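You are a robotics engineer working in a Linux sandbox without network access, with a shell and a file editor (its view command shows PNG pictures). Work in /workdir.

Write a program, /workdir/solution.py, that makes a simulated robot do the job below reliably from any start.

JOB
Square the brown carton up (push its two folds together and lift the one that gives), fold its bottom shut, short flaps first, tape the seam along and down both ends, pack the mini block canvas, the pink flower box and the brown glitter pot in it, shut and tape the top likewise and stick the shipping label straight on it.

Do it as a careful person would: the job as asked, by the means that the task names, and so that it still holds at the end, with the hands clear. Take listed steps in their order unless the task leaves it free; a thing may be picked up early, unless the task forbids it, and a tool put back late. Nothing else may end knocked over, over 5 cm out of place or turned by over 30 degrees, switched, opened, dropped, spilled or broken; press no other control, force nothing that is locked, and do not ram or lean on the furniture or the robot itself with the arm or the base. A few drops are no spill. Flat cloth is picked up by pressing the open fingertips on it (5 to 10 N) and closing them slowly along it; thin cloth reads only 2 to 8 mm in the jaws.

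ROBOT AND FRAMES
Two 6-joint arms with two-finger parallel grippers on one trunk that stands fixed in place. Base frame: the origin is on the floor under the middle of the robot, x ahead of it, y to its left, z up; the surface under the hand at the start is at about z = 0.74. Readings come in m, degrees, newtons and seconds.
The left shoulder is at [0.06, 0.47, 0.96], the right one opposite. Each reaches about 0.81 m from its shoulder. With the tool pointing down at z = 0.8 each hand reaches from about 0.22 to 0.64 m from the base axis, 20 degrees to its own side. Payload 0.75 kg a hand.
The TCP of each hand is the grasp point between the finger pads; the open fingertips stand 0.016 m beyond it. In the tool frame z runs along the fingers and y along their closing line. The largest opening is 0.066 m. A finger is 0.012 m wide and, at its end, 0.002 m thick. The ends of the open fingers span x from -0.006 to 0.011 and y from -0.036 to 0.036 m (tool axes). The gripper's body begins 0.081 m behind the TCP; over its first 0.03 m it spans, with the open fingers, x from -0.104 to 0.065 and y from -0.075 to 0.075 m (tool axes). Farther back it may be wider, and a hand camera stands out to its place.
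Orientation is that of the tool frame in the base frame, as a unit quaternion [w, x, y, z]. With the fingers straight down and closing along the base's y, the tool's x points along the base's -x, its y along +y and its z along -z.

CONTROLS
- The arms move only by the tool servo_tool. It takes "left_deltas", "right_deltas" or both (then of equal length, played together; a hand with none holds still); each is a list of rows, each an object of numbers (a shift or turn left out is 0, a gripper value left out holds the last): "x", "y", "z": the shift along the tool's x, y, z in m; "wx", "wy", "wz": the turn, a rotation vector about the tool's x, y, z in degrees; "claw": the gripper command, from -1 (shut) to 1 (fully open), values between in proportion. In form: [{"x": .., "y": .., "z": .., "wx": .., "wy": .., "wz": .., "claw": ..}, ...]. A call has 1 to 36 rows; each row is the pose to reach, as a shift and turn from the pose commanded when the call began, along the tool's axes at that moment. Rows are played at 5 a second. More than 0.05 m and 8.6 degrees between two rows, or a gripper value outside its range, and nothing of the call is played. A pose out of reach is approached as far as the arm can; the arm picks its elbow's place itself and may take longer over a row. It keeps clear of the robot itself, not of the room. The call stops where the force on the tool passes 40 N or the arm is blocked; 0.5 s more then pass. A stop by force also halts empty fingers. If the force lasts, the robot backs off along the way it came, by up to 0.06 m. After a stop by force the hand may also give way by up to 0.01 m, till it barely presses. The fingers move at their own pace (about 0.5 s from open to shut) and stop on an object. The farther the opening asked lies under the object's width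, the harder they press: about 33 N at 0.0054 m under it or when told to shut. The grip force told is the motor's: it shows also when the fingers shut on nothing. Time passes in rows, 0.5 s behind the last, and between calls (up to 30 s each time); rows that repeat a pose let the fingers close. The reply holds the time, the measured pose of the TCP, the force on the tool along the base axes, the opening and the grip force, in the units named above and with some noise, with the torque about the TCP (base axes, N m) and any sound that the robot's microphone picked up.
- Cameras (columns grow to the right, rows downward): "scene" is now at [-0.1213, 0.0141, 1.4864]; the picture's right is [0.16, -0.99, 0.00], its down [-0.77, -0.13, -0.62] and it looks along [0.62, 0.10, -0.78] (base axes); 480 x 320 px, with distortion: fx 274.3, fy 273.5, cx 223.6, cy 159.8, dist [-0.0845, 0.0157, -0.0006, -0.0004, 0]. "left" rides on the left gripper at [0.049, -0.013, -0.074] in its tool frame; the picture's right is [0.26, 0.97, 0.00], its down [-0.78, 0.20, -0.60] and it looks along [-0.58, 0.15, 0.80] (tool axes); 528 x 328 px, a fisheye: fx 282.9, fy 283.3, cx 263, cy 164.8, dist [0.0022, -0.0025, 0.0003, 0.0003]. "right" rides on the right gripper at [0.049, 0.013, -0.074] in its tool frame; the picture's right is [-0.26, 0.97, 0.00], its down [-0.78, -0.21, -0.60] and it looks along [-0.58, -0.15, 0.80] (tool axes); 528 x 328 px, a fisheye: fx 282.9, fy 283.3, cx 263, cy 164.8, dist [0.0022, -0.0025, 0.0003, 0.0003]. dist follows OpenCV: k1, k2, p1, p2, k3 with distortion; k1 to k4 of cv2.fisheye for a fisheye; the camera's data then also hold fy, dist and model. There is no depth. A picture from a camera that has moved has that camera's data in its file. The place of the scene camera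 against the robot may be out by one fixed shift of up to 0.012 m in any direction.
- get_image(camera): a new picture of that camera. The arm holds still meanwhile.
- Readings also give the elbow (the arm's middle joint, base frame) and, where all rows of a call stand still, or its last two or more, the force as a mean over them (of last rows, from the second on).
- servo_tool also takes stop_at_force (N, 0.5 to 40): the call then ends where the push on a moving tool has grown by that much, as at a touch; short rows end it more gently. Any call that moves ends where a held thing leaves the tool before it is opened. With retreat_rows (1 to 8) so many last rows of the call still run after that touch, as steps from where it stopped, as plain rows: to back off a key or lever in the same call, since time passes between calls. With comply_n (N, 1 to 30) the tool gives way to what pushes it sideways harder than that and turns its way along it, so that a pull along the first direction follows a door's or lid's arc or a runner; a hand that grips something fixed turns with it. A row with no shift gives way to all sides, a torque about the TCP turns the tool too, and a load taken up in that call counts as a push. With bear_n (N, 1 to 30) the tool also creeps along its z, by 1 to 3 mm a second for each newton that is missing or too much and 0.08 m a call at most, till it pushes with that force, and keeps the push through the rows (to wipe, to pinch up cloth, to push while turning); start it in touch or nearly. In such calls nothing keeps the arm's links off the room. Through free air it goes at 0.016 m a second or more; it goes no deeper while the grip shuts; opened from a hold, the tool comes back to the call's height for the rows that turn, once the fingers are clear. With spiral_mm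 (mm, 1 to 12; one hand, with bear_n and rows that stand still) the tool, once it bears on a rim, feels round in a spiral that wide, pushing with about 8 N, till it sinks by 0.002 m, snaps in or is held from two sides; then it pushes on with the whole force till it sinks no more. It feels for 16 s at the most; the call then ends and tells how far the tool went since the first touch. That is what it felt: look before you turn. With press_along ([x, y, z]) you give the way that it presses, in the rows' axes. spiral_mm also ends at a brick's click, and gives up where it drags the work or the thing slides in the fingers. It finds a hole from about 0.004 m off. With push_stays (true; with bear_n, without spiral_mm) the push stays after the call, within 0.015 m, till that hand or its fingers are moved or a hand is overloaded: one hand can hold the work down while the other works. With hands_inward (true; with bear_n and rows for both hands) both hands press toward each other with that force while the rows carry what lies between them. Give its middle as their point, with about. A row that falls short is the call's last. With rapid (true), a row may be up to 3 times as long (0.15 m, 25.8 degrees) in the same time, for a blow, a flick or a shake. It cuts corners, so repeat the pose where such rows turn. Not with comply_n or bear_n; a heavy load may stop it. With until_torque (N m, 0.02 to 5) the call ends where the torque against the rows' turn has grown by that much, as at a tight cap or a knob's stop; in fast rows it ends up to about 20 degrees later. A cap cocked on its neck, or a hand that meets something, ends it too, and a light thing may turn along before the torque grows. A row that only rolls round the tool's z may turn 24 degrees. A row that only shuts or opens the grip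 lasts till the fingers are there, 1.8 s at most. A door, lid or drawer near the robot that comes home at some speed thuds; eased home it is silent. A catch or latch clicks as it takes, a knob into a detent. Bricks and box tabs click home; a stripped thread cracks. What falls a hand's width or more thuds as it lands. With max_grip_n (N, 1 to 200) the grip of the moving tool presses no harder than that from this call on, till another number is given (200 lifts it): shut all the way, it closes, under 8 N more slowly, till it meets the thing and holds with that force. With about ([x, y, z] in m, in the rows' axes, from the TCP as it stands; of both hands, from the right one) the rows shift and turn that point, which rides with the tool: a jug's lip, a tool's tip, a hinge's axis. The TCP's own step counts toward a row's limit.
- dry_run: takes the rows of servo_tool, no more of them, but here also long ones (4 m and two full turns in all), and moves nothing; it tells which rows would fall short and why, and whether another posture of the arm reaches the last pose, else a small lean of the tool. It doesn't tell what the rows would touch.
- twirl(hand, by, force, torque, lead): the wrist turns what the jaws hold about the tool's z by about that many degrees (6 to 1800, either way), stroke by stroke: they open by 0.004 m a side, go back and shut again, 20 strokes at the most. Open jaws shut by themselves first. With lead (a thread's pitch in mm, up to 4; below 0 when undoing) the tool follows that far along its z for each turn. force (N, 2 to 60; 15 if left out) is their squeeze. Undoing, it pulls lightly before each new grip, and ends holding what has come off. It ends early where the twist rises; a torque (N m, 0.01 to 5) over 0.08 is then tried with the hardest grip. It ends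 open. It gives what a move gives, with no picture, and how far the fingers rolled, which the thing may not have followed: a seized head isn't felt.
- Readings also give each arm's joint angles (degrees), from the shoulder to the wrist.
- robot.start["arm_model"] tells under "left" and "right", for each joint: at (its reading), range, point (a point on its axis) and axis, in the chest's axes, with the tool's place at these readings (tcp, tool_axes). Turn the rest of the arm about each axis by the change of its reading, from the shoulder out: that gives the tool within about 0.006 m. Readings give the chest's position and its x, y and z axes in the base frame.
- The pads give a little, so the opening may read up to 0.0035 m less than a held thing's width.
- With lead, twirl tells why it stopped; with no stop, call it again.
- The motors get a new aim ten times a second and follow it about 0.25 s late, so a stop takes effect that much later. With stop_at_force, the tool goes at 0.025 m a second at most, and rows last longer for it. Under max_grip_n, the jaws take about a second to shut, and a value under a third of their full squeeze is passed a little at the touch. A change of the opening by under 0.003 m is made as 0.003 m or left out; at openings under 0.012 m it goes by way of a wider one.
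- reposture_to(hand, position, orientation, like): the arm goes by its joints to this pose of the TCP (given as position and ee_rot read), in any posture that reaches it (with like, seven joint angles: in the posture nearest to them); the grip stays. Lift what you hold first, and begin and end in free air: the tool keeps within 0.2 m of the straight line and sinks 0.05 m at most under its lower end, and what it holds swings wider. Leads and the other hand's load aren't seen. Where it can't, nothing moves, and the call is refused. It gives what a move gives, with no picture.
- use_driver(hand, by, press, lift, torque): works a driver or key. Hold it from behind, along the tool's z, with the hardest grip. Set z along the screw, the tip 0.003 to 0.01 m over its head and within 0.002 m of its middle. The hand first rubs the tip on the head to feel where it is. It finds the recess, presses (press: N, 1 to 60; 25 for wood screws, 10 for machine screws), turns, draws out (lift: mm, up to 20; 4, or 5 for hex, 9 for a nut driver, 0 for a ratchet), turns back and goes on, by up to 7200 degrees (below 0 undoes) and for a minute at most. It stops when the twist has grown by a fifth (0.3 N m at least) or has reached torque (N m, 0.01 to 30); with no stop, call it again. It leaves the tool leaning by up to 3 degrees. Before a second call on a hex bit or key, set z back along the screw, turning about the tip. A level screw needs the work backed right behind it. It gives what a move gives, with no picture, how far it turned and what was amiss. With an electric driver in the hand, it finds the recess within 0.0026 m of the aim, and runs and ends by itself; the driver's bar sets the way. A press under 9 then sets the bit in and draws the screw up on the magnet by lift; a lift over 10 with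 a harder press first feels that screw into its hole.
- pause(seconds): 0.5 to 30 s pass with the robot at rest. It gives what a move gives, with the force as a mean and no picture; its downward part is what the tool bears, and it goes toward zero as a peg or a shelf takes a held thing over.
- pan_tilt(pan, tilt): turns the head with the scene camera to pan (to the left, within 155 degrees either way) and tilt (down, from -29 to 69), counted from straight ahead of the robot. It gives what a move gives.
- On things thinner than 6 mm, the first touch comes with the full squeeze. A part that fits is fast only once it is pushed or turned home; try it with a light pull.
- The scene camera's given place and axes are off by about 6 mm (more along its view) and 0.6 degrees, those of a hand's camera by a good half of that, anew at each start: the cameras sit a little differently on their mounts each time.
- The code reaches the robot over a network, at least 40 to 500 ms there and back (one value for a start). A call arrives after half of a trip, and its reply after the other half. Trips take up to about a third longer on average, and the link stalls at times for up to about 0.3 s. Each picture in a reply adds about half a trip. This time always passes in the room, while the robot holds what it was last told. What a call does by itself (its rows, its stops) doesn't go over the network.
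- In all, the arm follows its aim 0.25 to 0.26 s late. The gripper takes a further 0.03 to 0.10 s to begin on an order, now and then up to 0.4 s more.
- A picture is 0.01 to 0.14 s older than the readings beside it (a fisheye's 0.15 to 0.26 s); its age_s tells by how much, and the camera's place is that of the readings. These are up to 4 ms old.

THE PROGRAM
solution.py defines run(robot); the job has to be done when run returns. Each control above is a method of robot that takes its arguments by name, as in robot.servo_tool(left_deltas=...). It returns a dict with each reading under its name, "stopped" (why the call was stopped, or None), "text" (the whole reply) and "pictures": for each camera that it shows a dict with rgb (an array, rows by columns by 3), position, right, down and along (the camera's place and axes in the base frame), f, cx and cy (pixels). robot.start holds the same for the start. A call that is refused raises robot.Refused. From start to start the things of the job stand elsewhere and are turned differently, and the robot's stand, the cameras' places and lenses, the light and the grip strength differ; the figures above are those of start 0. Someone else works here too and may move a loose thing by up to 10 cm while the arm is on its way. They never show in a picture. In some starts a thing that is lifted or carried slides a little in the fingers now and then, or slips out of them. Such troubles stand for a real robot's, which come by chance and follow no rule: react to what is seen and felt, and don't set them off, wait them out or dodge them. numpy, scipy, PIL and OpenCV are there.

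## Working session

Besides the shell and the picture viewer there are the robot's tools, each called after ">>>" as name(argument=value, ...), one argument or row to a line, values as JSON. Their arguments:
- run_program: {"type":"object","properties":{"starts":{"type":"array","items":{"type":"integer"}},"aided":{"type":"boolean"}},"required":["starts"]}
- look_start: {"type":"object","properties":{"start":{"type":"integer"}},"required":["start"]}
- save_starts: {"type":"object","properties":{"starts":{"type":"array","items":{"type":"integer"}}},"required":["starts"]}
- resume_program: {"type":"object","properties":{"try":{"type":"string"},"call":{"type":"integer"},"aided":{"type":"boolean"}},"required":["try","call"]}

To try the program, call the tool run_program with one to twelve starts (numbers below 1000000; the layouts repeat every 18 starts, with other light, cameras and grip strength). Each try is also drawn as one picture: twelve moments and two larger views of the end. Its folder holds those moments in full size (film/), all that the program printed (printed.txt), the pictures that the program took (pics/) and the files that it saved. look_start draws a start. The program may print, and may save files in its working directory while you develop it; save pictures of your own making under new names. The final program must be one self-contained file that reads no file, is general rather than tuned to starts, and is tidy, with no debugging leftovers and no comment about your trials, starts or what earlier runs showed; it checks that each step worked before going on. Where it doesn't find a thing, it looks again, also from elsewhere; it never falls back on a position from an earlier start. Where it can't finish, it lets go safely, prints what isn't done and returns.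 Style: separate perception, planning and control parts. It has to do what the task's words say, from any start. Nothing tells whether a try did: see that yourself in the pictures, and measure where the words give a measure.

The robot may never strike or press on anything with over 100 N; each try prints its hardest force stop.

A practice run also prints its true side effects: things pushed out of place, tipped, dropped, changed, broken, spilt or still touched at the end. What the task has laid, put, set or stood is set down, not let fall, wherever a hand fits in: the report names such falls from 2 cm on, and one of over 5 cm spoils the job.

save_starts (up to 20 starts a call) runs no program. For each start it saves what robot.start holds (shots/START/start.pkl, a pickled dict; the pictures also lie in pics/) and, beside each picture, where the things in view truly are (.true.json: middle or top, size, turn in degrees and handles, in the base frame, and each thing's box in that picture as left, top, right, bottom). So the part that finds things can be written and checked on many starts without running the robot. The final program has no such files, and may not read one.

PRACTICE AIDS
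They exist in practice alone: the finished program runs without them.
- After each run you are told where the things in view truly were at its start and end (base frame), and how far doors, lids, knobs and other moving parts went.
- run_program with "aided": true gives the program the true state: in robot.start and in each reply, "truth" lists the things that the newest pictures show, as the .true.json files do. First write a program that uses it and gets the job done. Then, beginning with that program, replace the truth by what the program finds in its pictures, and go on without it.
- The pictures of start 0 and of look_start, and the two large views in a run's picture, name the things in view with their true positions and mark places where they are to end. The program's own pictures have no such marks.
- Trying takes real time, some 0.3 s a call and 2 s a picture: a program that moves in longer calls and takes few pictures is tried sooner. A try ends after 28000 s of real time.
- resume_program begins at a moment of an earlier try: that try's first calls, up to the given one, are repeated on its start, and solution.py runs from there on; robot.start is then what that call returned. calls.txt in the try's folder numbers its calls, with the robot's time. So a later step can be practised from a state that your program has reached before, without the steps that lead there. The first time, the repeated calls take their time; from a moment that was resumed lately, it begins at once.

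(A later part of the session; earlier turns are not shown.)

```bash
cd /workdir && cat src/base.py src/things.py
```

```text
"""Erects a carton, tapes its bottom, packs three things, tapes its top and labels it."""
import contextlib
import copy
import itertools
import math
import re
from collections import namedtuple

import cv2
import numpy as np
from scipy.optimize import least_squares
from scipy.spatial.distance import cdist
from scipy.spatial.transform import Rotation

# ======================================================================================
# Geometry
# ======================================================================================

HANDS = ("left", "right")
OTHER = {"left": "right", "right": "left"}
SIDE = {"left": 1.0, "right": -1.0}
X, Y, Z = np.eye(3)
ZERO = np.zeros(3)
TABLE = 0.74
OPEN = 0.066

# A hand's place and axes, the gap between its fingers (None: as it is) and the force that it exerts.
Pose = namedtuple("Pose", "p R gap push", defaults=(None, ZERO))


class Trouble(Exception):
    """A step that cannot be done, or that did not work."""


def vec(*values):
    return np.array(values, float)


def unit(v):
    v = np.asarray(v, float)
    return v / (np.linalg.norm(v, axis=-1, keepdims=True) + 1e-12)


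def sin(deg):
    return math.sin(math.radians(deg))


def cos(deg):
    return math.cos(math.radians(deg))


def wrap(deg, period=360.0):
    return (deg + period / 2) % period - period / 2


def heading(deg):
    return vec(cos(deg), sin(deg), 0)


def bearing(v):
    return math.degrees(math.atan2(v[1], v[0]))


def at_height(p, z):
    return vec(p[0], p[1], z)


def apart(p, q):
    """The distance between two points as seen from above."""
    return math.hypot(p[0] - q[0], p[1] - q[1])


def from_rotvec(w):
    return cv2.Rodrigues(np.asarray(w, float))[0]


def rotvec(R):
    return Rotation.from_matrix(R).as_rotvec()


def rot(axis, deg):
    return from_rotvec(axis * (math.radians(deg) / math.sqrt(axis @ axis)))


def angle_between(A, B):
    return math.degrees(math.acos(np.clip(((A * B).sum() - 1) / 2, -1, 1)))


def tool(yaw, lean=0.0, roll=0.0):
    """Fingers leaning from straight down towards the heading yaw, rolled about themselves."""
    return rot(Z, yaw) @ rot(Y, -lean) @ np.diag([-1.0, 1.0, -1.0]) @ rot(Z, roll)


def tip_at(p, R, tip, gap=None, push=ZERO):
    """The pose that brings a point of the hand (tool axes) to p."""
    return Pose(p - R @ vec(*tip), R, gap, push)


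def shifted(pose, by):
    return pose._replace(p=pose.p + by, push=ZERO)


def pieces(a, b, step, turn):
    """Into how many steps the way between two poses has to be split."""
    return max(1, math.ceil(max(np.linalg.norm(b[0] - a[0]) / step, angle_between(a[1], b[1]) / turn) - 0.01))


def between(a, b, t):
    return a[0] + (b[0] - a[0]) * t, a[1] @ from_rotvec(rotvec(a[1].T @ b[1]) * t)


class Block(namedtuple("Block", "centre axes half")):
    """A box: its middle, its axes as columns and half of its size along them."""

    @classmethod
    def spanning(cls, low, high):
        low, high = vec(*low), vec(*high)
        return cls((low + high) / 2, np.eye(3), (high - low) / 2)

    def placed(self, p, R):
        return Block(p + R @ self.centre, R @ self.axes, self.half)

    def points(self, spacing=1.0):
        """Points all over its surface; its corners alone if the spacing is wide."""
        grid = np.array(list(itertools.product(*(np.linspace(-1, 1, math.ceil(2 * h / spacing) + 1) for h in self.half))))
        return self.centre + grid[np.abs(grid).max(1) == 1] * self.half @ self.axes.T

    def distance(self, points):
        d = np.abs((points - self.centre) @ self.axes) - self.half
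        return np.linalg.norm(np.maximum(d, 0), axis=-1) + np.minimum(d.max(-1), 0)


class Arm:
    """Kinematics of one arm; its joints are waist, shoulder, elbow, forearm roll, wrist bend and wrist roll."""
    UPPER, FORE, HAND = vec(0.05955, 0, 0.3), 0.3, 0.1998
    LOW = vec(-175, -104, 2, -175, -105, -175)
    HIGH = vec(175, 70, 178, 175, 126, 175)
    TOOL = np.array([[0, 0, 1.0], [0, 1, 0], [-1, 0, 0]])

    def __init__(self, hand, error=np.zeros(15)):
        """error: true joint angles less their readings, the shoulder's shift, and the camera's shift and turn."""
        self.hand, self.side = hand, SIDE[hand]
        self.shoulder = vec(0.06, 0.47 * self.side, 0.96) + error[6:9]
        self.offset, self.mount = error[:6], error[9:]

    def chain(self, q):
        """The tool's place and axes, and a point and an axis for each joint."""
        s = self.side
        R0 = rot(Z, -s * q[0])
        R1 = R0 @ rot(Y, q[1])
        elbow = self.shoulder + R1 @ self.UPPER
        R2 = R1 @ rot(Y, q[2] - 90)
        wrist = elbow + R2[:, 0] * self.FORE
        R3 = R2 @ rot(X, -s * q[3])
        R4 = R3 @ rot(Y, q[4])
        R5 = R4 @ rot(X, -s * q[5])
        axes = [-s * Z, R0[:, 1], R0[:, 1], -s * R2[:, 0], R3[:, 1], -s * R4[:, 0]]
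        points = [self.shoulder, self.shoulder, elbow, wrist, wrist, wrist]
        return wrist + R5[:, 0] * self.HAND, R5 @ self.TOOL, np.array(points), np.array(axes)

    def fk(self, q):
        return self.chain(q)[:2]

    def ik(self, p, R, near=None):
        """Joint angles for a pose; beyond its reach the elbow comes out as overstretched."""
        s = self.side
        w = p - R[:, 2] * self.HAND - self.shoulder
        r, d, a = math.hypot(w[0], w[1]), np.linalg.norm(w), np.linalg.norm(self.UPPER)
        crank = math.degrees(math.atan2(self.UPPER[0], self.UPPER[2]))
        c1 = (a * a + d * d - self.FORE ** 2) / (2 * a * d)
        c2 = (d * d - a * a - self.FORE ** 2) / (2 * a * self.FORE)
        q0 = -s * bearing(w)
        q1 = math.degrees(math.atan2(r, w[2]) - math.acos(min(c1, 1))) - crank
        q2 = math.degrees(math.acos(np.clip(c2, -1, 1))) + crank - 200 * max(0.0, c2 - 1)
        M = (rot(Z, -s * q0) @ rot(Y, q1 + q2 - 90)).T @ R @ self.TOOL.T
        bend = math.degrees(math.acos(np.clip(M[0, 0], -1, 1)))
        q3, q5 = -s * bearing((-M[2, 0], M[1, 0])), -s * bearing((M[0, 2], M[0, 1]))
        q = vec(q0, q1, q2, wrap(q3), bend, wrap(q5))
        options = [q, self.flipped(q)]
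        if near is None:
            return min(options, key=lambda o: abs(o[3]))
        for o in options:
            o[[3, 5]] = near[[3, 5]] + wrap(o[[3, 5]] - near[[3, 5]])
        return min(options, key=lambda o: np.abs(o - near).sum())

    @staticmethod
    def flipped(q):
        """The other posture of the wrist for the same pose."""
        return vec(*q[:3], wrap(q[3] + 180), -q[4], wrap(q[5] + 180))

    def margin(self, q):
        """By how many degrees true joint angles stay inside their ranges and short of a stretched elbow."""
        read = q - self.offset
        return min((read - self.LOW).min(), (self.HIGH - read).min(), q[2] - 20)

    def weight(self, q):
        """The torque of the arm's own weight on each joint."""
        p, _, points, axes = self.chain(q)
        links = [(0.8, points[1] + points[2], 2), (0.7, points[2] + points[3], 4), (0.9, points[3] + p, 5)]
        return sum((np.cross(ends / 2 - points, -9.81 * mass * Z) * axes).sum(1) * (np.arange(6) < n)
                   for mass, ends, n in links)


class View:
    """One picture with its lens and place; from a hand camera also with the arm's joint readings."""

    def __init__(self, picture, joints=None):
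        self.rgb = np.asarray(picture["rgb"])
        self.joints = joints
        self.p = vec(*picture["position"])
        u, _, vt = np.linalg.svd(np.column_stack([picture["right"], picture["down"], picture["along"]]))
        self.R = u @ vt
        self.f = vec(picture["f"], picture.get("fy", picture["f"]))
        self.c = vec(picture["cx"], picture["cy"])
        self.dist = vec(*picture.get("dist", np.zeros(5)))
        self.fisheye = picture.get("model") == "fisheye"

    def placed(self, p, R):
        view = copy.copy(self)
        view.p, view.R = p, R
        return view

    def moved(self, x):
        """The same picture with the camera shifted by x[:3] and turned by x[3:] (base axes)."""
        return self.placed(self.p + x[:3], from_rotvec(x[3:]) @ self.R)

    def in_hand(self, arm):
        """The same picture from a hand camera, placed in the tool's frame."""
        p, R = Arm(arm.hand).fk(self.joints)
        return self.placed(R.T @ (self.p - p), R.T @ self.R).moved(arm.mount)

    def on_arm(self, arm):
        """The same picture from a hand camera, placed where the arm truly holds it."""
        view, (p, R) = self.in_hand(arm), arm.fk(self.joints + arm.offset)
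        return self.placed(p + R @ view.p, R @ view.R)

    def project(self, points):
        points = np.asarray(points, float)
        c = (points.reshape(-1, 3) - self.p) @ self.R
        k = self.dist
        if self.fisheye:
            r = np.hypot(c[:, 0], c[:, 1]) + 1e-12
            t = np.arctan2(r, c[:, 2])
            t2 = np.minimum(t * t, 2.5)
            xy = c[:, :2] * (t * (1 + t2 * (k[0] + t2 * (k[1] + t2 * (k[2] + t2 * k[3])))) / r)[:, None]
        else:
            x, y = (c[:, :2] / np.maximum(c[:, 2:], 1e-3)).T
            r2 = np.minimum(x * x + y * y, 2.5)
            g = 1 + r2 * (k[0] + r2 * (k[1] + r2 * k[4]))
            xy = np.column_stack([x * g + 2 * k[2] * x * y + k[3] * (r2 + 2 * x * x),
                                  y * g + k[2] * (r2 + 2 * y * y) + 2 * k[3] * x * y])
        return (xy * self.f + self.c).reshape(points.shape[:-1] + (2,))

    def rays(self, uv):
        uv = np.asarray(uv, float)
        K = np.array([[self.f[0], 0, self.c[0]], [0, self.f[1], self.c[1]], [0, 0, 1]])
        undo = cv2.fisheye.undistortPoints if self.fisheye else cv2.undistortPoints
        xy = undo(uv.reshape(-1, 1, 2), K, self.dist).reshape(-1, 2)
        return unit(np.column_stack([xy, np.ones(len(xy))]) @ self.R.T).reshape(uv.shape[:-1] + (3,))

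    def on_level(self, uv, z):
        d = self.rays(uv)
        return self.p + d * ((z - self.p[2]) / d[..., 2])[..., None]
# ======================================================================================
# The things of the job
# ======================================================================================

LENGTH, WIDTH, HEIGHT, FLAP, BOARD = 0.22, 0.16, 0.111, 0.08, 0.0035
END = LENGTH / 2 + BOARD  # from the carton's middle to the outside of an end wall
FLANK = WIDTH / 2 + BOARD
LID = HEIGHT / 2 + BOARD  # ... to the outside of its shut flaps
LEGS = HEIGHT / 2 + FLAP  # ... to the edge of its open long flaps
SHORT_HINGE, LONG_HINGE = HEIGHT / 2 - BOARD, HEIGHT / 2
CORNERS = np.array(list(itertools.product((-1.0, 1.0), repeat=3)))


def corners(block):
    return block.centre + CORNERS * block.half @ block.axes.T


def disc(centre, radius, count=20):
    turns = np.linspace(0, 2 * np.pi, count, endpoint=False)
    return centre + radius * np.column_stack([np.cos(turns), np.sin(turns), 0 * turns])


def cylinder(x, y, radius, low, high):
    return np.vstack([disc(vec(x, y, low), radius), disc(vec(x, y, high), radius)])


class Placed(namedtuple("Placed", "p yaw")):
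    """Where a thing stands and how it is turned."""

    @property
    def R(self):
        return rot(Z, self.yaw)

    def at(self, points):
        return self.p + np.asarray(points, float) @ self.R.T

    def nudged(self, x):
        return Placed(self.p + vec(x[0], x[1], 0), self.yaw + x[2])


class Carton(namedtuple("Carton", "p axes angle flaps")):
    """The carton as a tube with flaps.

    Its axes point to the left end wall, to the back wall and to the top. The angle is that between
    the front wall and the left one: nearly 0 when it is flat. Flaps maps (end, kind) to the degrees
    that a pair is folded in, with end 1 for the top and -1 for the bottom.
    """
    colour = "card"

    @classmethod
    def resting(cls, p, yaw, up, angle=90.0, flaps=None):
        """On the table, with the back wall up (up: "back" or "front") or an end up ("top" or "bottom")."""
        flaps = flaps or {(end, kind): 0.0 for end in (1, -1) for kind in ("short", "long")}
        a = heading(yaw)
        n = {"back": Z, "front": -Z, "top": np.cross(Z, a), "bottom": np.cross(a, Z)}[up]
        down = {"top": -1, "bottom": 1}.get(up)
        rise = WIDTH / 2 * sin(angle) + BOARD if down is None else LID if flaps[down, "long"] > 45 else LEGS
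        return cls(at_height(p, TABLE + rise), np.column_stack([a, n, np.cross(a, n)]), angle, flaps)

    @property
    def along(self):
        return self.axes[:, 0]

    @property
    def yaw(self):
        return bearing(self.along)

    @property
    def up(self):
        """Which of its sides is up."""
        n, u = self.axes[2, 1:]
        return ("back" if n > 0 else "front") if abs(n) > abs(u) else ("top" if u > 0 else "bottom")

    @property
    def fold(self):
        """The middle of the left fold, on which it lies when its back is up."""
        return at_height(self.p + self.along * (LENGTH + WIDTH * cos(self.angle)) / 2, TABLE)

    @classmethod
    def opened(cls, fold, yaw, angle):
        """Lying on its front wall with its left fold there."""
        return cls.resting(fold - heading(yaw) * (LENGTH + WIDTH * cos(angle)) / 2, yaw, "back", angle)

    @property
    def upper(self):
        return 1 if self.up == "top" else -1

    def folded(self, kind, degrees):
        return self._replace(flaps={**self.flaps, (self.upper, kind): degrees})

    def nudged(self, x):
        """Shifted by x[:2], turned by x[2] and with its angle changed by x[3], if that is given."""
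        return Carton.resting(self.p + vec(x[0], x[1], 0), self.yaw + x[2], self.up,
                              self.angle + (x[3] if len(x) > 3 else 0), self.flaps)

    def at(self, s, n, z):
        """A point of the standing carton: along its seam, across it away from the robot, and above its middle."""
        return self.p + self.along * s + np.cross(self.along, Z) * n + Z * z

    def walls(self):
        """For each wall: its kind, its middle, its direction, its outward normal and its length."""
        a, n, _ = self.axes.T
        slant, out = n * sin(self.angle) - a * cos(self.angle), a * sin(self.angle) + n * cos(self.angle)
        for s in (1, -1):
            yield "long", self.p + slant * s * WIDTH / 2 + n * s * BOARD / 2, a, n * s, LENGTH
            yield "short", self.p + a * s * LENGTH / 2 + out * s * BOARD / 2, slant, out * s, WIDTH

    def panels(self):
        u, blocks = self.axes[:, 2], []
        for kind, middle, way, out, length in self.walls():
            hinge = LONG_HINGE if kind == "long" else SHORT_HINGE
            blocks.append(Block(middle, np.column_stack([way, out, u]), vec(length / 2 + BOARD / 2, BOARD / 2, hinge)))
            for end in (1, -1):
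                fold = self.flaps[end, kind]
                reach, face = u * end * cos(fold) - out * sin(fold), out * cos(fold) + u * end * sin(fold)
                blocks.append(Block(middle + u * end * hinge + reach * FLAP / 2, np.column_stack([way, face, reach]),
                                    vec(length / 2 - 0.003, BOARD / 2, FLAP / 2)))
        return blocks

    def solids(self):
        return [corners(block) for block in self.panels()]

    def blocks(self):
        local = (np.vstack(self.solids()) - self.p) @ self.axes
        return [Block.spanning(local.min(0), local.max(0)).placed(self.p, self.axes)]


class Flat(Placed):
    """The flat carton, by the middle of its outline on the table; its x axis points to the left fold."""
    FOLD, CREASE, HIGH, LOW = (LENGTH + WIDTH) / 2, (LENGTH - WIDTH) / 2, 0.0128, 0.0073
    colour, angle = "card", 0.0

    @property
    def fold(self):
        return self.at((self.FOLD, 0, 0))

    def nudged(self, x):
        return Flat(*super().nudged(x))

    def solids(self):
        def sheet(near, far, half, heights):
            return self.at([(x, y, z) for x, top in zip((near, far), heights) for y in (-half, half) for z in (top - BOARD, top)])
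        wall, flap, legs = self.FOLD + 0.0005, self.FOLD - 0.0026, LEGS + 0.0008
        level, sloping = (self.HIGH, self.HIGH), (self.HIGH, self.LOW)
        return [sheet(-flap, self.CREASE, legs, level), sheet(-wall, self.CREASE, LONG_HINGE, level),
                sheet(self.CREASE, flap, legs - BOARD, sloping), sheet(self.CREASE, wall, SHORT_HINGE, sloping),
                sheet(-self.CREASE, flap, legs, (BOARD, BOARD))]

    def creases(self):
        """The ends of the lines that show on its upper side."""
        lines = [((self.CREASE, -0.13, self.HIGH - 0.0005), (self.CREASE, 0.13, self.HIGH - 0.0005))]
        for s in (1, -1):
            lines.append(((-self.FOLD, s * LONG_HINGE, self.HIGH), (self.CREASE, s * LONG_HINGE, self.HIGH)))
            lines.append(((self.CREASE, s * SHORT_HINGE, self.HIGH), (self.FOLD, s * SHORT_HINGE, self.LOW)))
        return self.at(lines)

    def blocks(self):
        return [Block.spanning((-self.FOLD, -LEGS, 0), (self.FOLD, LEGS, self.HIGH)).placed(self.p, self.R)]


def tilted(flat, degrees):
    """The flat carton with its right fold raised, if it does not give."""
    R, carton = rot(heading(flat.yaw + 90), degrees), Carton.opened(flat.fold, flat.yaw, 2)
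    return carton._replace(p=flat.fold + R @ (carton.p - flat.fold), axes=R @ carton.axes)


class Item(namedtuple("Item", "p yaw name")):
    """One of the things to be packed, with its length along yaw."""
    SIZES = {"mini block canvas": (0.0795, 0.0555, 0.0255), "pink flower box": (0.0895, 0.052, 0.0335),
             "brown glitter pot": (0.0515, 0.0515, 0.04)}

    @property
    def colour(self):
        return dict(zip(self.SIZES, ("teal", "pink", "orange")))[self.name]

    @property
    def size(self):
        return vec(*self.SIZES[self.name])

    @property
    def round(self):
        return self.name.endswith("pot")

    def nudged(self, x):
        return self._replace(p=self.p + vec(x[0], x[1], 0), yaw=self.yaw + x[2])

    def blocks(self):
        return [Block(self.p + Z * self.size[2] / 2, rot(Z, self.yaw), self.size / 2)]

    def solids(self):
        """What shows its colour: all of a block, the lid of the pot."""
        length, _, height = self.size
        return [self.p + cylinder(0, 0, length / 2, height - 0.0135, height)] if self.round else [corners(self.blocks()[0])]


class Gun(namedtuple("Gun", "p R")):
    """The tape gun by its middle. Its x axis runs from the handle to the roller; z is up when it lies on the table."""
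    LYING = TABLE + 0.029
    HANDLE = Block.spanning((-0.151, -0.029, -0.0145), (-0.023, -0.0078, 0.0135))
    HUB, ROLL = disc(vec(0.0365, 0.008, 0.0245), 0.038), cylinder(0.036, 0.007, 0.053, -0.025, 0.025)
    ROLLER, GRIP, CENTRE = vec(0.14, -0.051, 0), vec(-0.04, -0.0184, -0.0085), vec(0.03, -0.005, 0)
    BLOCKS = (HANDLE, Block.spanning((-0.017, -0.025, -0.029), (0.089, 0.039, 0.026)),
              Block.spanning((0.004, -0.046, -0.029), (0.068, 0.06, 0.026)),
              Block.spanning((0.07, -0.064, -0.029), (0.153, -0.015, 0.026)))
    WEIGHT = 4.0
    LEAN = 35  # of the fingers on its handle, so that the handle's tail rests against the hand's camera
    colour = "red"

    @classmethod
    def lying(cls, p, yaw):
        return cls(at_height(p, cls.LYING), rot(Z, yaw))

    @property
    def yaw(self):
        return bearing(self.R[:, 0])

    def at(self, points):
        return self.p + points @ self.R.T

    def nudged(self, x):
        return Gun(self.p + vec(x[0], x[1], 0), rot(Z, x[2]) @ self.R)

    @classmethod
    def held(cls, slide=0.0, droop=0.0, turn=0.0):
        """In the frame of the hand that holds it, after it has slid forwards, sunk with its nose and turned."""
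        R = tool(0, cls.LEAN + droop).T @ rot(Z, turn)
        return cls(R @ (X * slide - cls.GRIP), R)

    def placed(self, p, R):
        return Gun(p + R @ self.p, R @ self.R)

    def solids(self):
        """Its red parts."""
        return [self.at(corners(self.HANDLE)), self.at(self.HUB)]

    def blocks(self):
        return [block.placed(self.p, self.R) for block in self.BLOCKS]


class Label(Placed):
    """The shipping label by its middle; its length runs along yaw, away from the end that stands off its feeder."""
    HALF, FED = vec(0.057, 0.038, 0), TABLE + 0.075
    colour = "white"

    def nudged(self, x):
        return Label(*super().nudged(x))

    def solids(self):
        return [self.at(CORNERS[::2] * self.HALF)]

    def blocks(self):
        """Its feeder."""
        return [Block.spanning((-0.034, -0.06, -0.075), (0.086, 0.06, 0)).placed(self.p, self.R)]


class Leaflet(Placed):
    """The board with the instructions, by the middle of its foot; it leans back along yaw."""
    HALF, HIGH, BACK = 0.21, 0.265, 0.095
    colour = "board"

    def nudged(self, x):
        return Leaflet(*super().nudged(x))

    def solids(self):
        return [self.at([(x, y, z) for x, z in ((0, 0), (self.BACK, self.HIGH)) for y in (-self.HALF, self.HALF)])]

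    def blocks(self):
        slope = math.degrees(math.atan2(self.BACK, self.HIGH))
        board = Block.spanning((0, -self.HALF, 0), (0.1, self.HALF, self.HIGH / cos(slope)))
        return [board.placed(self.p, self.R @ rot(Y, slope))]
```

```bash
cd /workdir && cat src/ways.py
```

```text
# ======================================================================================
# Planning: the ways of the hands for each step
# ======================================================================================

OPEN_TIP, SHUT_TIP = (0.002, 0, 0.016), (0.002, 0, 0.014)


def dragging(thing, goal, lean):
    """The right hand presses on top of the flat or lying carton and slides it along the table."""
    top = np.vstack(thing.solids())[:, 2].max()

    def pose(place, z, force=0.0):
        push = force * (0.3 * unit(goal.p - thing.p) - Z)
        return tip_at(at_height(place.p, top + z), tool(place.yaw - 80, lean), OPEN_TIP, OPEN, push)

    return [leg(right=pose(thing, 0.06)), leg(right=[pose(thing, 0.005), pose(thing, -0.004, 5)], step=0.012),
            leg(right=pose(goal, -0.004, 5), step=0.01, hold=1), leg(right=[pose(goal, 0.01), pose(goal, 0.1)], step=0.02)]


FOLD_GAPS = {"left": 0.005, "right": 0.0155}


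def at_fold(hand, fold, yaw, inward, z, lean=30):
    """The hand's front fingertip that far from the left fold and at that height; its rear one is lower."""
    side, gap = SIDE[hand], FOLD_GAPS[hand]
    R = rot(Z, yaw - 90) @ rot(X, -side * lean) @ tool(0)
    return tip_at(at_height(fold - heading(yaw) * inward, TABLE + z), R, (0.002, -side * (gap / 2 + 0.002), 0.014), gap)


def opening(carton, spot, goal, lifts, squeeze):
    """The hands squeeze the folds of the flat or lying carton, at spot along them, and raise the right one.

    Meanwhile they bring the middle of the left fold to goal and turn the carton to face the robot.
    """
    first, last = carton.fold + heading(carton.yaw + 90) * spot, goal - X * spot

    def hands(angle, force=0.0, off=0.0, rise=0.0):
        t, span = ramp(angle, np.clip(carton.angle, 30, 75), 80), vec(LENGTH + WIDTH * cos(angle), WIDTH * sin(angle))
        fold, yaw = first + (last - first) * t, carton.yaw + (90 - carton.yaw) * t
        push = unit(span) * np.interp(angle, (0, 35, 80), (force, force * 0.8, min(force, 4)))
        low = np.interp(angle, (12, 20, 30), (0.0035, 0.010, 0.019))
        high = max(0.0085, BOARD + span[1] - 0.004 * ramp(angle, 30, 80))
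        left = at_fold("left", fold, yaw, 0.001 - off, low + rise + lifts[0], np.interp(angle, (50, 80), (30, 46)))
        right = at_fold("right", fold, yaw, span[0] - 0.001 + off, high + rise + lifts[1])
        return left._replace(push=-heading(yaw) * push[0]), right._replace(push=heading(yaw) * push[0] - Z * push[1])

    def raising(angles, step):
        return leg(*map(list, zip(*(hands(max(angle, carton.angle), squeeze) for angle in angles))), step=step, hold=2)

    return [leg(*hands(carton.angle, 0, 0.013, 0.055)), leg(*hands(carton.angle, 0, 0.01, 0.001), step=0.012, hold=2),
            leg(*hands(carton.angle), step=0.003),
            raising((0, 0, 4, 8, 12), 0.006), raising((20, 25, 30), 0.012), raising(range(35, 81, 5), 0.012)]


def overbending(fold):
    """The right hand takes its fold well beyond square, so that the tube stays square.

    On the way back the left hand holds the tube down, while the right fingertip is drawn out of the fold.
    """
    def left(inward, z, lean=40):
        return at_fold("left", fold, 90, inward, z, lean)

    def right(angle, rise=0.0):
        return at_fold("right", fold, 90, LENGTH + WIDTH * cos(angle), WIDTH * sin(angle) + rise)

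    return [leg(left(0.001, 0.021, 52), right(84), step=0.01), leg(right=[right(angle) for angle in (90, 95, 100)], step=0.01),
            leg(left=[left(-0.04, 0.04, 52), left(-0.13, 0.2)]),
            leg(right=[right(angle) for angle in range(104, 137, 4)], step=0.012, hold=3),
            leg(right=[right(angle) for angle in range(132, 115, -4)], step=0.012),
            leg(left=[left(-0.06, 0.21), left(0.065, 0.19)]), leg(left=left(0.065, 0.155), step=0.008, hold=1),
            leg(right=[right(116, 0.03), right(95, 0.06)], step=0.012), leg(left=left(0.075, 0.185), step=0.005),
            leg(left=left(-0.08, 0.24))]


def squaring(carton, spot, goal, lifts=(0.0, 0.0), squeeze=19.0):
    return opening(carton, spot, goal, lifts, squeeze) + overbending(goal - X * spot)


NEXT_UP = {"back": "bottom", "bottom": "front", "front": "top"}
# How far beyond and above its middle the carton is held when it is set down with that side up.
GRIPS = {"bottom": (0.035, 0), "front": (0, 0.033), "top": (0.03, 0.04)}


def hugging(carton, goal, left_pitch, right_pitch, skew=0):
    """The hands take the carton by its end walls, lift it, and set it down as goal, which may be a quarter turn on.

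    At the end their fingers lie side by side, pitched down; the right hand's are rolled by skew.
    """
    roll, grip = (0, (0, 0.038)) if goal.up == carton.up else (90, GRIPS[goal.up])
    pitches, skews = {"left": left_pitch, "right": right_pitch}, {"left": 0, "right": skew}
    turn = wrap(goal.yaw - carton.yaw)
    outline = np.vstack(carton.solids()) - carton.p

    def pose(hand, t, lift, off, force=0.0):
        R = rot(Z, turn * t) @ rot(carton.along, roll * t)
        along = R @ carton.along
        centre = at_height(carton.p + (goal.p - carton.p) * t, TABLE + lift - (outline @ R[2]).min())
        back = rot(along, -roll * (1 - t))
        out, down, pitch = along * SIDE[hand], rot(along, skews[hand]) @ back @ -Z, pitches[hand]
        z, x = down * sin(pitch) - out * cos(pitch), down * cos(pitch) + out * sin(pitch)
        p = centre + back @ (np.cross(along, Z) * grip[0] + Z * grip[1]) + out * (END + off)
        return tip_at(p, np.column_stack([x, np.cross(z, x), z]), OPEN_TIP, OPEN, -out * force)

    held = (-0.004, 7)
    return [both(lambda hand: pose(hand, 0, 0.03, 0.04)), both(lambda hand: pose(hand, 0, 0, 0.02), hold=1),
            both(lambda hand: [pose(hand, 0, 0, 0), pose(hand, 0, 0, *held)], step=0.006, hold=2),
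            both(lambda hand: pose(hand, 0, 0.02, *held), step=0.01),
            both(lambda hand: [pose(hand, t, 0.02, *held) for t in np.linspace(0, 1, 10)], step=0.02, turn=5, hold=1),
            both(lambda hand: pose(hand, 1, 0, *held), step=0.006, hold=2),
            both(lambda hand: [pose(hand, 1, 0, 0), pose(hand, 1, 0, 0.02)], step=0.008),
            both(lambda hand: pose(hand, 1, 0.02, 0.035))]


def at_tails(carton, hand, far, high):
    """The hand's camera looks at the end wall on its side."""
    side = SIDE[hand]
    return [leg(**{hand: looking(hand, carton.at(side * (END + far), 0, LID + high), carton.at(side * END, 0, LID - 0.02))})]


def on_flap(out, hinge, angle, radius, off):
    """A point outside a flap that is folded in by angle, and the flap's outward normal."""
    normal = out * cos(angle) + Z * sin(angle)
    return hinge + (Z * cos(angle) - out * sin(angle)) * radius + normal * off, normal


def open_tip(angle):
    return np.interp(angle, (20, 70), (-0.003, 0.0065)), 0, 0.016


def folding_short(carton):
    """The hands push both short flaps in at once, so that the carton stays where it is."""
    def pose(hand, angle, off=0.002, torque=0.0):
        out, radius = carton.along * SIDE[hand], np.interp(angle, (70, 120), (0.062, 0.04))
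        p, normal = on_flap(out, carton.at(SIDE[hand] * (END - BOARD / 2), 0, SHORT_HINGE), angle, radius, off)
        R = tool(bearing(-out), np.interp(angle, (90, 135), (45, 30)))
        return tip_at(p, R, open_tip(angle), OPEN, -normal * torque / radius * min(1, angle / 20))

    return [both(lambda hand: pose(hand, 0, 0.035)),
            both(lambda hand: [pose(hand, a, torque=0.28) for a in range(0, 126, 5)], step=0.01, hold=2),
            both(lambda hand: [pose(hand, a) for a in range(125, 49, -15)], step=0.015),
            both(lambda hand: shifted(pose(hand, 50), carton.along * SIDE[hand] * 0.07 + Z * 0.07))]


def creasing(carton, side):
    """The right hand pinches a short flap against its wall, after which it stays below the long flaps."""
    def pose(gap, z):
        s = END - BOARD / 2 + np.interp(gap, (0.04, OPEN), (0.004, 0.013)) - gap / 2
        return tip_at(carton.at(side * s, 0.01, SHORT_HINGE + z), tool(carton.yaw - 90, 8), (0.002, 0, 0.015), gap)

    return [leg(right=pose(OPEN, 0.12)), leg(right=pose(OPEN, 0.03)), leg(right=pose(OPEN, -0.03), step=0.01, hold=1),
            leg(right=[pose(gap, -0.03) for gap in np.linspace(0.06, 0.02, 7)]), leg(right=pose(0.011, -0.03), hold=12),
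            leg(right=[pose(gap, -0.025) for gap in np.linspace(0.016, OPEN, 6)] + [pose(OPEN, 0.03), pose(OPEN, 0.12)], step=0.02)]


def folding_long(carton):
    """The left hand pushes the far long flap in and the right hand the near one."""
    away = np.cross(carton.along, Z)

    def pose(hand, angle, off=0.002, force=0.0):
        p, normal = on_flap(away * SIDE[hand], carton.at(0.03, SIDE[hand] * (FLANK - BOARD / 2), LONG_HINGE), angle, 0.062, off)
        push = -normal * force * min(1, angle / 20)
        if hand == "right":
            return tip_at(p, tool(carton.yaw - 90, 45), open_tip(angle), OPEN, push)
        return tip_at(p, tool(carton.yaw + 170, 62), SHUT_TIP, 0.0, push)

    return [leg(shifted(pose("left", 0, 0.035), carton.along * 0.09 + Z * 0.04), shifted(pose("right", 0, 0.04), Z * 0.06)),
            both(lambda hand: pose(hand, 0, 0.025)),
            both(lambda hand: [pose(hand, a, force=5) for a in range(0, 86, 5)], step=0.008, hold=2),
            both(lambda hand: [pose(hand, a) for a in range(80, 29, -10)], step=0.012),
            leg(shifted(pose("left", 30), away * 0.02 + carton.along * 0.05 + Z * 0.08),
                shifted(pose("right", 30), -away * 0.05 - carton.along * 0.1 + Z * 0.08))]


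def holding_shut(carton, z, force=0.0):
    """The left hand's open fingers astride the seam."""
    return tip_at(carton.at(0.07, 0, LID + z), tool(carton.yaw + 180, 55), (0.0065, 0, 0.016), OPEN, -Z * force)


def holding_corner(carton, z, force=0.0):
    """The left hand's shut fingers on the far left corner, where the gun can pass them."""
    return tip_at(carton.at(0.065, 0.062, LID + z), tool(carton.yaw + 145, 60), (0.0065, 0, 0.014), 0.0, -Z * force)


def pressing_shut(carton):
    return [leg(left=holding_shut(carton, 0.1)), leg(left=holding_shut(carton, 0.055)),
            leg(left=[holding_shut(carton, 0.02, 5), holding_shut(carton, 0, 13)], step=0.008, hold=2)]


def grasp_of(item, turn, lean, tilt=0.0):
    """The fingers astride an item, leaning along it."""
    yaw = item.yaw + turn
    return Pose(item.p + Z * max(0.0265, item.size[2] - 0.004), rot(heading(yaw), tilt) @ tool(yaw, lean), OPEN)


def before(grasp, back=0.1):
    """Where the hand's camera has a clear view of what the hand is about to take."""
    return shifted(grasp, grasp.R @ vec(0.025, 0, -back))


def picking(hand, item, *how):
    grasp = grasp_of(item, *how)
    return [leg(**{hand: before(grasp)}), leg(**{hand: shifted(grasp, Z * 0.035)}, hold=1), leg(**{hand: grasp}, step=0.01, hold=1)]


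def carrying(hand, item, goal, *how):
    """From the grasp of an item to where it stands as goal."""
    start, end = (grasp_of(place, *how)._replace(gap=None) for place in (item, goal))
    return [leg(**{hand: shifted(start, Z * 0.048)}, step=0.015), leg(**{hand: shifted(end, Z * 0.048)}),
            leg(**{hand: [shifted(end, Z * 0.012), end]}, step=0.012, hold=2)]


STOWING_LEAN = 12
# Each item's tilt across the carton, which sets it beside the middle with the hand in the middle; and the height of its bed.
BEDS = {"mini block canvas": (24, 0.012), "pink flower box": (-14, 0.012), "brown glitter pot": (-5, 0.046)}


def stowing(carton, item):
    """The right hand lowers an item between the standing flaps."""
    tilt, bed = BEDS[item.name]
    R = rot(carton.along, tilt) @ tool(carton.yaw, STOWING_LEAN)
    rise = (grasp_of(item, 0, 0).p - item.p)[2] * cos(tilt) + item.size[1] / 2 * sin(abs(tilt))
    p = carton.at(-0.004, 0.0875 * R[:, 2] @ np.cross(carton.along, Z), bed + rise - LID)
    above = Pose(at_height(p, carton.p[2] + LEGS + 0.06), R)
    return [leg(right=above, hold=2), leg(right=Pose(p + Z * 0.07, R), step=0.015),
            leg(right=Pose(p + Z * 0.015, R), step=0.01), leg(right=Pose(p, R), step=0.005, hold=2)]


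def holding_gun(held, gun):
    """The pose of the hand that has the gun so in its fingers, for the gun to be in that place."""
    R = gun.R @ held.R.T
    return Pose(gun.p - R @ held.p, R)


def taking_gun(gun):
    grasp = holding_gun(Gun.held(), gun)._replace(gap=0.053)
    return [leg(right=before(grasp, 0.12)._replace(gap=OPEN)), leg(right=shifted(grasp, Z * 0.045), hold=1),
            leg(right=grasp, step=0.012, hold=2)]


def rolling(carton, held, s, z, tilt, along=0.0, up=0.0, n=0.0):
    """The gun's roller at s along the seam, n across it and z above the lid, its handle raised by tilt, pushing along and up."""
    R = np.column_stack([-carton.along, np.cross(carton.along, np.cross(Z, carton.along)), np.cross(Z, carton.along)]) @ rot(Z, -tilt)
    pose = holding_gun(held, Gun(carton.at(s, n, LID + z) - R @ Gun.ROLLER, R))
    return pose._replace(push=carton.along * along + Z * up)


ROLLED = END + 0.012  # where the roller is when it touches an end wall
TAPE_WAY = {  # arguments for rolling; on the left wall the gun gives, so that its roller is lower and nearer than aimed
    "come": [(-0.16, 0.03, 74), (-0.15, -0.053, 76)],
    "touch": [(-ROLLED, -0.053, 76), (-ROLLED, -0.053, 76, 6)],
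    "climb": [(-ROLLED, -0.02, 76, 6, 2), (-ROLLED, -0.005, 74, 5, 3), (-ROLLED, 0.022, 72, 0, 3), (-0.108, 0.022, 68, 1),
              (-0.106, 0.012, 68, 1, -7), (-0.05, 0.012, 68, 2, -7)],
    "cross": [(0.02, 0.012, 60, 2, -7), (0.085, 0.012, 50, 2, -6)],
    "round": [(0.108, 0.012, 45, 2, -5), (0.112, 0.013, 45, 2, -1), (0.138, 0.01, 40, 1), (0.135, -0.006, 30)],
    "descend": [(ROLLED, -0.004, 26, 0, 0, 0.003), (ROLLED, -0.004, 26, -6, 0, 0.006), (ROLLED, -0.004, 26, -6, 0, 0.006),
                (ROLLED, -0.052, 26, -6, -1, 0.006)],
    "cut": [(ROLLED, z, tilt, -7, 0, 0.008) for z, tilt in ((-0.046, 38), (-0.044, 44), (-0.04, 49), (-0.034, 53))],
    "leave": [(0.15, -0.04, 45), (0.17, 0.04, 70), (0.05, 0.1, 70), (-0.12, 0.06, 65)]}


def taping(carton, held):
    return [leg(right=[rolling(carton, held, *place) for place in way]) for way in TAPE_WAY.values()]


def sealing(carton):
    """What the hands have to reach while the seam is taped."""
    return [leg(left=[holding_shut(carton, 0), holding_corner(carton, 0)])] + taping(carton, Gun.held(0.005))


def laying_down(gun, slide, droop, turn):
    """The gun is set down; if its nose has sunk, that touches first and the table raises it."""
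    pose = holding_gun(Gun.held(slide, 0, turn), gun)
    rise = 0.2 * sin(max(0.0, droop))
    return [leg(right=shifted(pose, Z * (rise + 0.05))), leg(right=shifted(pose, Z * (rise + 0.015)), step=0.015),
            leg(right=pose, step=0.006, hold=2)]


LABEL_BITE = 0.018


def taking_label(label):
    """The left hand's fingers go above and below the free end of the label, and then draw it off its feeder."""
    def pose(inward, z=0.0, gap=None):
        return tip_at(label.at((inward - Label.HALF[0], 0, z)), tool(label.yaw, 74, 90), SHUT_TIP, gap)

    return [leg(left=pose(-0.05, 0.05, 0.025)), leg(left=pose(-0.02), hold=1), leg(left=pose(LABEL_BITE), step=0.008, hold=2),
            leg(left=[pose(0, 0.005), pose(-0.03, 0.01), pose(-0.09, 0.02), pose(-0.1, 0.1)], step=0.008)]


def label_on(carton):
    """The label in its place, lengthwise on the near long flap."""
    return Label(carton.at(0, -0.03, LID), carton.yaw)


def labelling(label):
    """The left hand lays the label down, far end first; the right hand holds it while the left one lets go, and wipes it on."""
    def laying(s, z, lean, gap=None):
        return tip_at(label.at((s, 0, z)), tool(label.yaw + 180, lean, 90), SHUT_TIP, gap)

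    def above(s, z, force=0.0):
        return tip_at(label.at((s, 0, z)), tool(label.yaw - 30, 26, -30), OPEN_TIP, 0.04, -Z * force)

    def wipe(start, end):
        return [above(start, 0.02), above(start, 0.004), above(start, -0.001, 6), above(end, -0.001, 6)]

    return [leg(laying(0.05, 0.11, 70), above(-0.1, 0.1)),
            leg(left=[laying(0.033, 0.07, 70), laying(0.033, 0.055, 70), laying(0.038, 0.04, 70), laying(0.042, 0.025, 68),
                      laying(0.044, 0.012, 65)], step=0.008, hold=1),
            leg(right=above(-0.045, 0.05)), leg(right=wipe(-0.04, -0.04), step=0.008, hold=1),
            leg(left=[laying(0.044, 0.012, 65, 0.012)] * 3 + [laying(0.075, 0.012, 65), laying(0.12, 0.06, 65)], step=0.008),
            leg(left=laying(0.2, 0.12, 65)),
            leg(right=[above(-0.04, 0.02)] + wipe(-0.02, 0.055) + [above(0.055, 0.02)] + wipe(-0.02, -0.055), step=0.008),
            leg(right=[above(-0.055, 0.02), above(-0.055, 0.1)])]


# ======================================================================================
# Planning: where the work is done
# ======================================================================================

CARTON, GUN, LABEL, LEAFLET = "brown carton", "tape gun", "shipping label", "leaflet"
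ITEMS = tuple(Item.SIZES)
SQUARING_GOAL = vec(0.40, -0.06, TABLE)
# Places for the standing carton about which both hands reach all that they have to: x, y and yaw.
STANDS = list(itertools.product((0.385, 0.4), (-0.195, -0.18, -0.21), (112, 109, 115, 105)))
LYING_PLACES = list(itertools.product((0.42, 0.405), (-0.19, -0.175), (98, 104)))
OUT_OF_THE_WAY = [(apart((x, y), (0.36, 0.14)), vec(x, y, TABLE), yaw) for x in (0.34, 0.38, 0.42, 0.46)
                  for y in np.arange(0.12, 0.34, 0.04) for yaw in (-20, -60)]
RELAY_ROOM = [Block.spanning((0.28, -0.04, TABLE), (0.40, 0.07, 1.0))]
WORK_ROOM = [Block.spanning((0.25, -0.32, TABLE), (0.55, -0.015, 1.0)),
             Block.spanning((-0.14, -0.10, 0), (0.17, 0.10, 0.2)).placed(vec(0.39, -0.18, TABLE), rot(Z, 112))]


def nearness(blocks, others):
    points = np.vstack([block.points(0.02) for block in blocks])
    return min(other.distance(points).min() for other in others)


def clearing(planner, flat, items):
    """How far to slide the flat carton before it is squared up, and the names of the items that are in the way."""
    fixed = planner.blocks(ignore=("table", "platform", CARTON) + ITEMS)
    best, top = None, -np.inf
    goals = [flat.p] + [vec(x, y, TABLE) for x in (0.39, 0.41, 0.43) for y in np.arange(-0.23, -0.1, 0.02)]
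    for goal in sorted(goals, key=lambda p: apart(p, flat.p)):
        by = goal - flat.p
        cost = 0.2 * by.any() + np.linalg.norm(by)
        if 1 - cost <= top:
            break
        swept = [flat.nudged((*by[:2] * t, 0)).blocks()[0] for t in (0.33, 0.67, 1)] if by.any() else []
        if swept and nearness(swept, fixed) < min(0.012, nearness(flat.blocks(), fixed)):
            continue
        for spot in (0, 0.03, -0.03):
            plan = squaring(flat.nudged((*by[:2], 0)), spot, SQUARING_GOAL)
            value = planner.worth(plan, ("table", CARTON) + ITEMS, top + cost) - cost - abs(spot)
            if value <= top:
                continue
            line = planner.track("left", joined(plan)["left"]).joints[::2]
            hand = np.vstack([planner.body("left", q, FOLD_GAPS["left"])[0] for q in line])
            blocking = [item.name for item in items if item.blocks()[0].distance(hand).min() < 0.009
                        or nearness(item.blocks(), swept + WORK_ROOM) < 0.008]
            if value - 0.3 * len(blocking) > top:
                best, top = (by, blocking), value - 0.3 * len(blocking)
    return best


def places_for(planner, carton, up):
    """Where the carton may be set down with that side up, each with a cost: the less, the better it can be taped there."""
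    cartons = [Carton.resting(vec(x, y, 0), yaw, up, 90, carton.flaps) for x, y, yaw in (LYING_PLACES if up == "front" else STANDS)]
    return [(k / 200 + (0 if up == "front" else min(1 - planner.worth(sealing(place), None), 0.6 if up != carton.up else 9)), place)
            for k, place in enumerate(cartons)]


def best_hug(planner, carton, up):
    """How best to set the carton down with that side up: the worth, and the arguments for hugging."""
    lefts = (6, 14) if up == carton.up else (6,)
    rights = [(pitch, skew) for pitch in (10, 13, 16) for skew in (0, -90)[:1 + (up == "front")]]
    options = [(cost + (left + right - 16) / 25, goal, left, right, skew)
               for cost, goal in places_for(planner, carton, up) for left in lefts for right, skew in rights]
    return planner.best(options, lambda *how: hugging(carton, *how), (CARTON,))


def grasp_options(item, turns=(0, 180)):
    turns = np.arange(0, 360, 30) if item.round else turns
    return [(lean / 150 + abs(tilt) / 25, turn, lean, tilt) for turn in turns for lean in (10, 22, 35) for tilt in (0, 8, -8)]


def moving(planner, hand, item, places):
    """How best to move an item to one of the places (cost, point, yaw): its worth, the item there and the grasp."""
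    def plan(goal, *how):
        return picking(hand, item, *how) + carrying(hand, item, goal, *how)

    others = planner.blocks(ignore=("table", "platform", item.name))
    grasps = [(cost + 1 - planner.worth(picking(hand, item, *how), (item.name,)), *how) for cost, *how in grasp_options(item)]
    options = []
    for cost, turn, lean, tilt in sorted(grasps)[:4]:
        for extra, p, yaw in places:
            goal = item._replace(p=p, yaw=yaw - turn)
            room = nearness(goal.blocks(), others)
            if room > 0.01:
                options.append((cost + extra + max(0.0, 0.03 - room) * 20, goal, turn, lean, tilt))
    if not options:
        raise Trouble(f"there is no room to put the {item.name}")
    return planner.best(options, plan, (item.name,))


def relays(planner, item):
    """Places where the left hand can leave an item for the right one: their cost, point and yaw."""
    places = [(vec(x, y, TABLE), yaw) for x in (0.335, 0.31, 0.36) for y in (0.015, 0.03, 0.0) for yaw in (15, 0)]
    worth = [planner.worth(picking("right", item._replace(p=p, yaw=yaw), 0, STOWING_LEAN), ITEMS) for p, yaw in places]
    return [(1 - value + k / 100, p, yaw) for k, (value, (p, yaw)) in enumerate(zip(worth, places)) if value > 0]
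```

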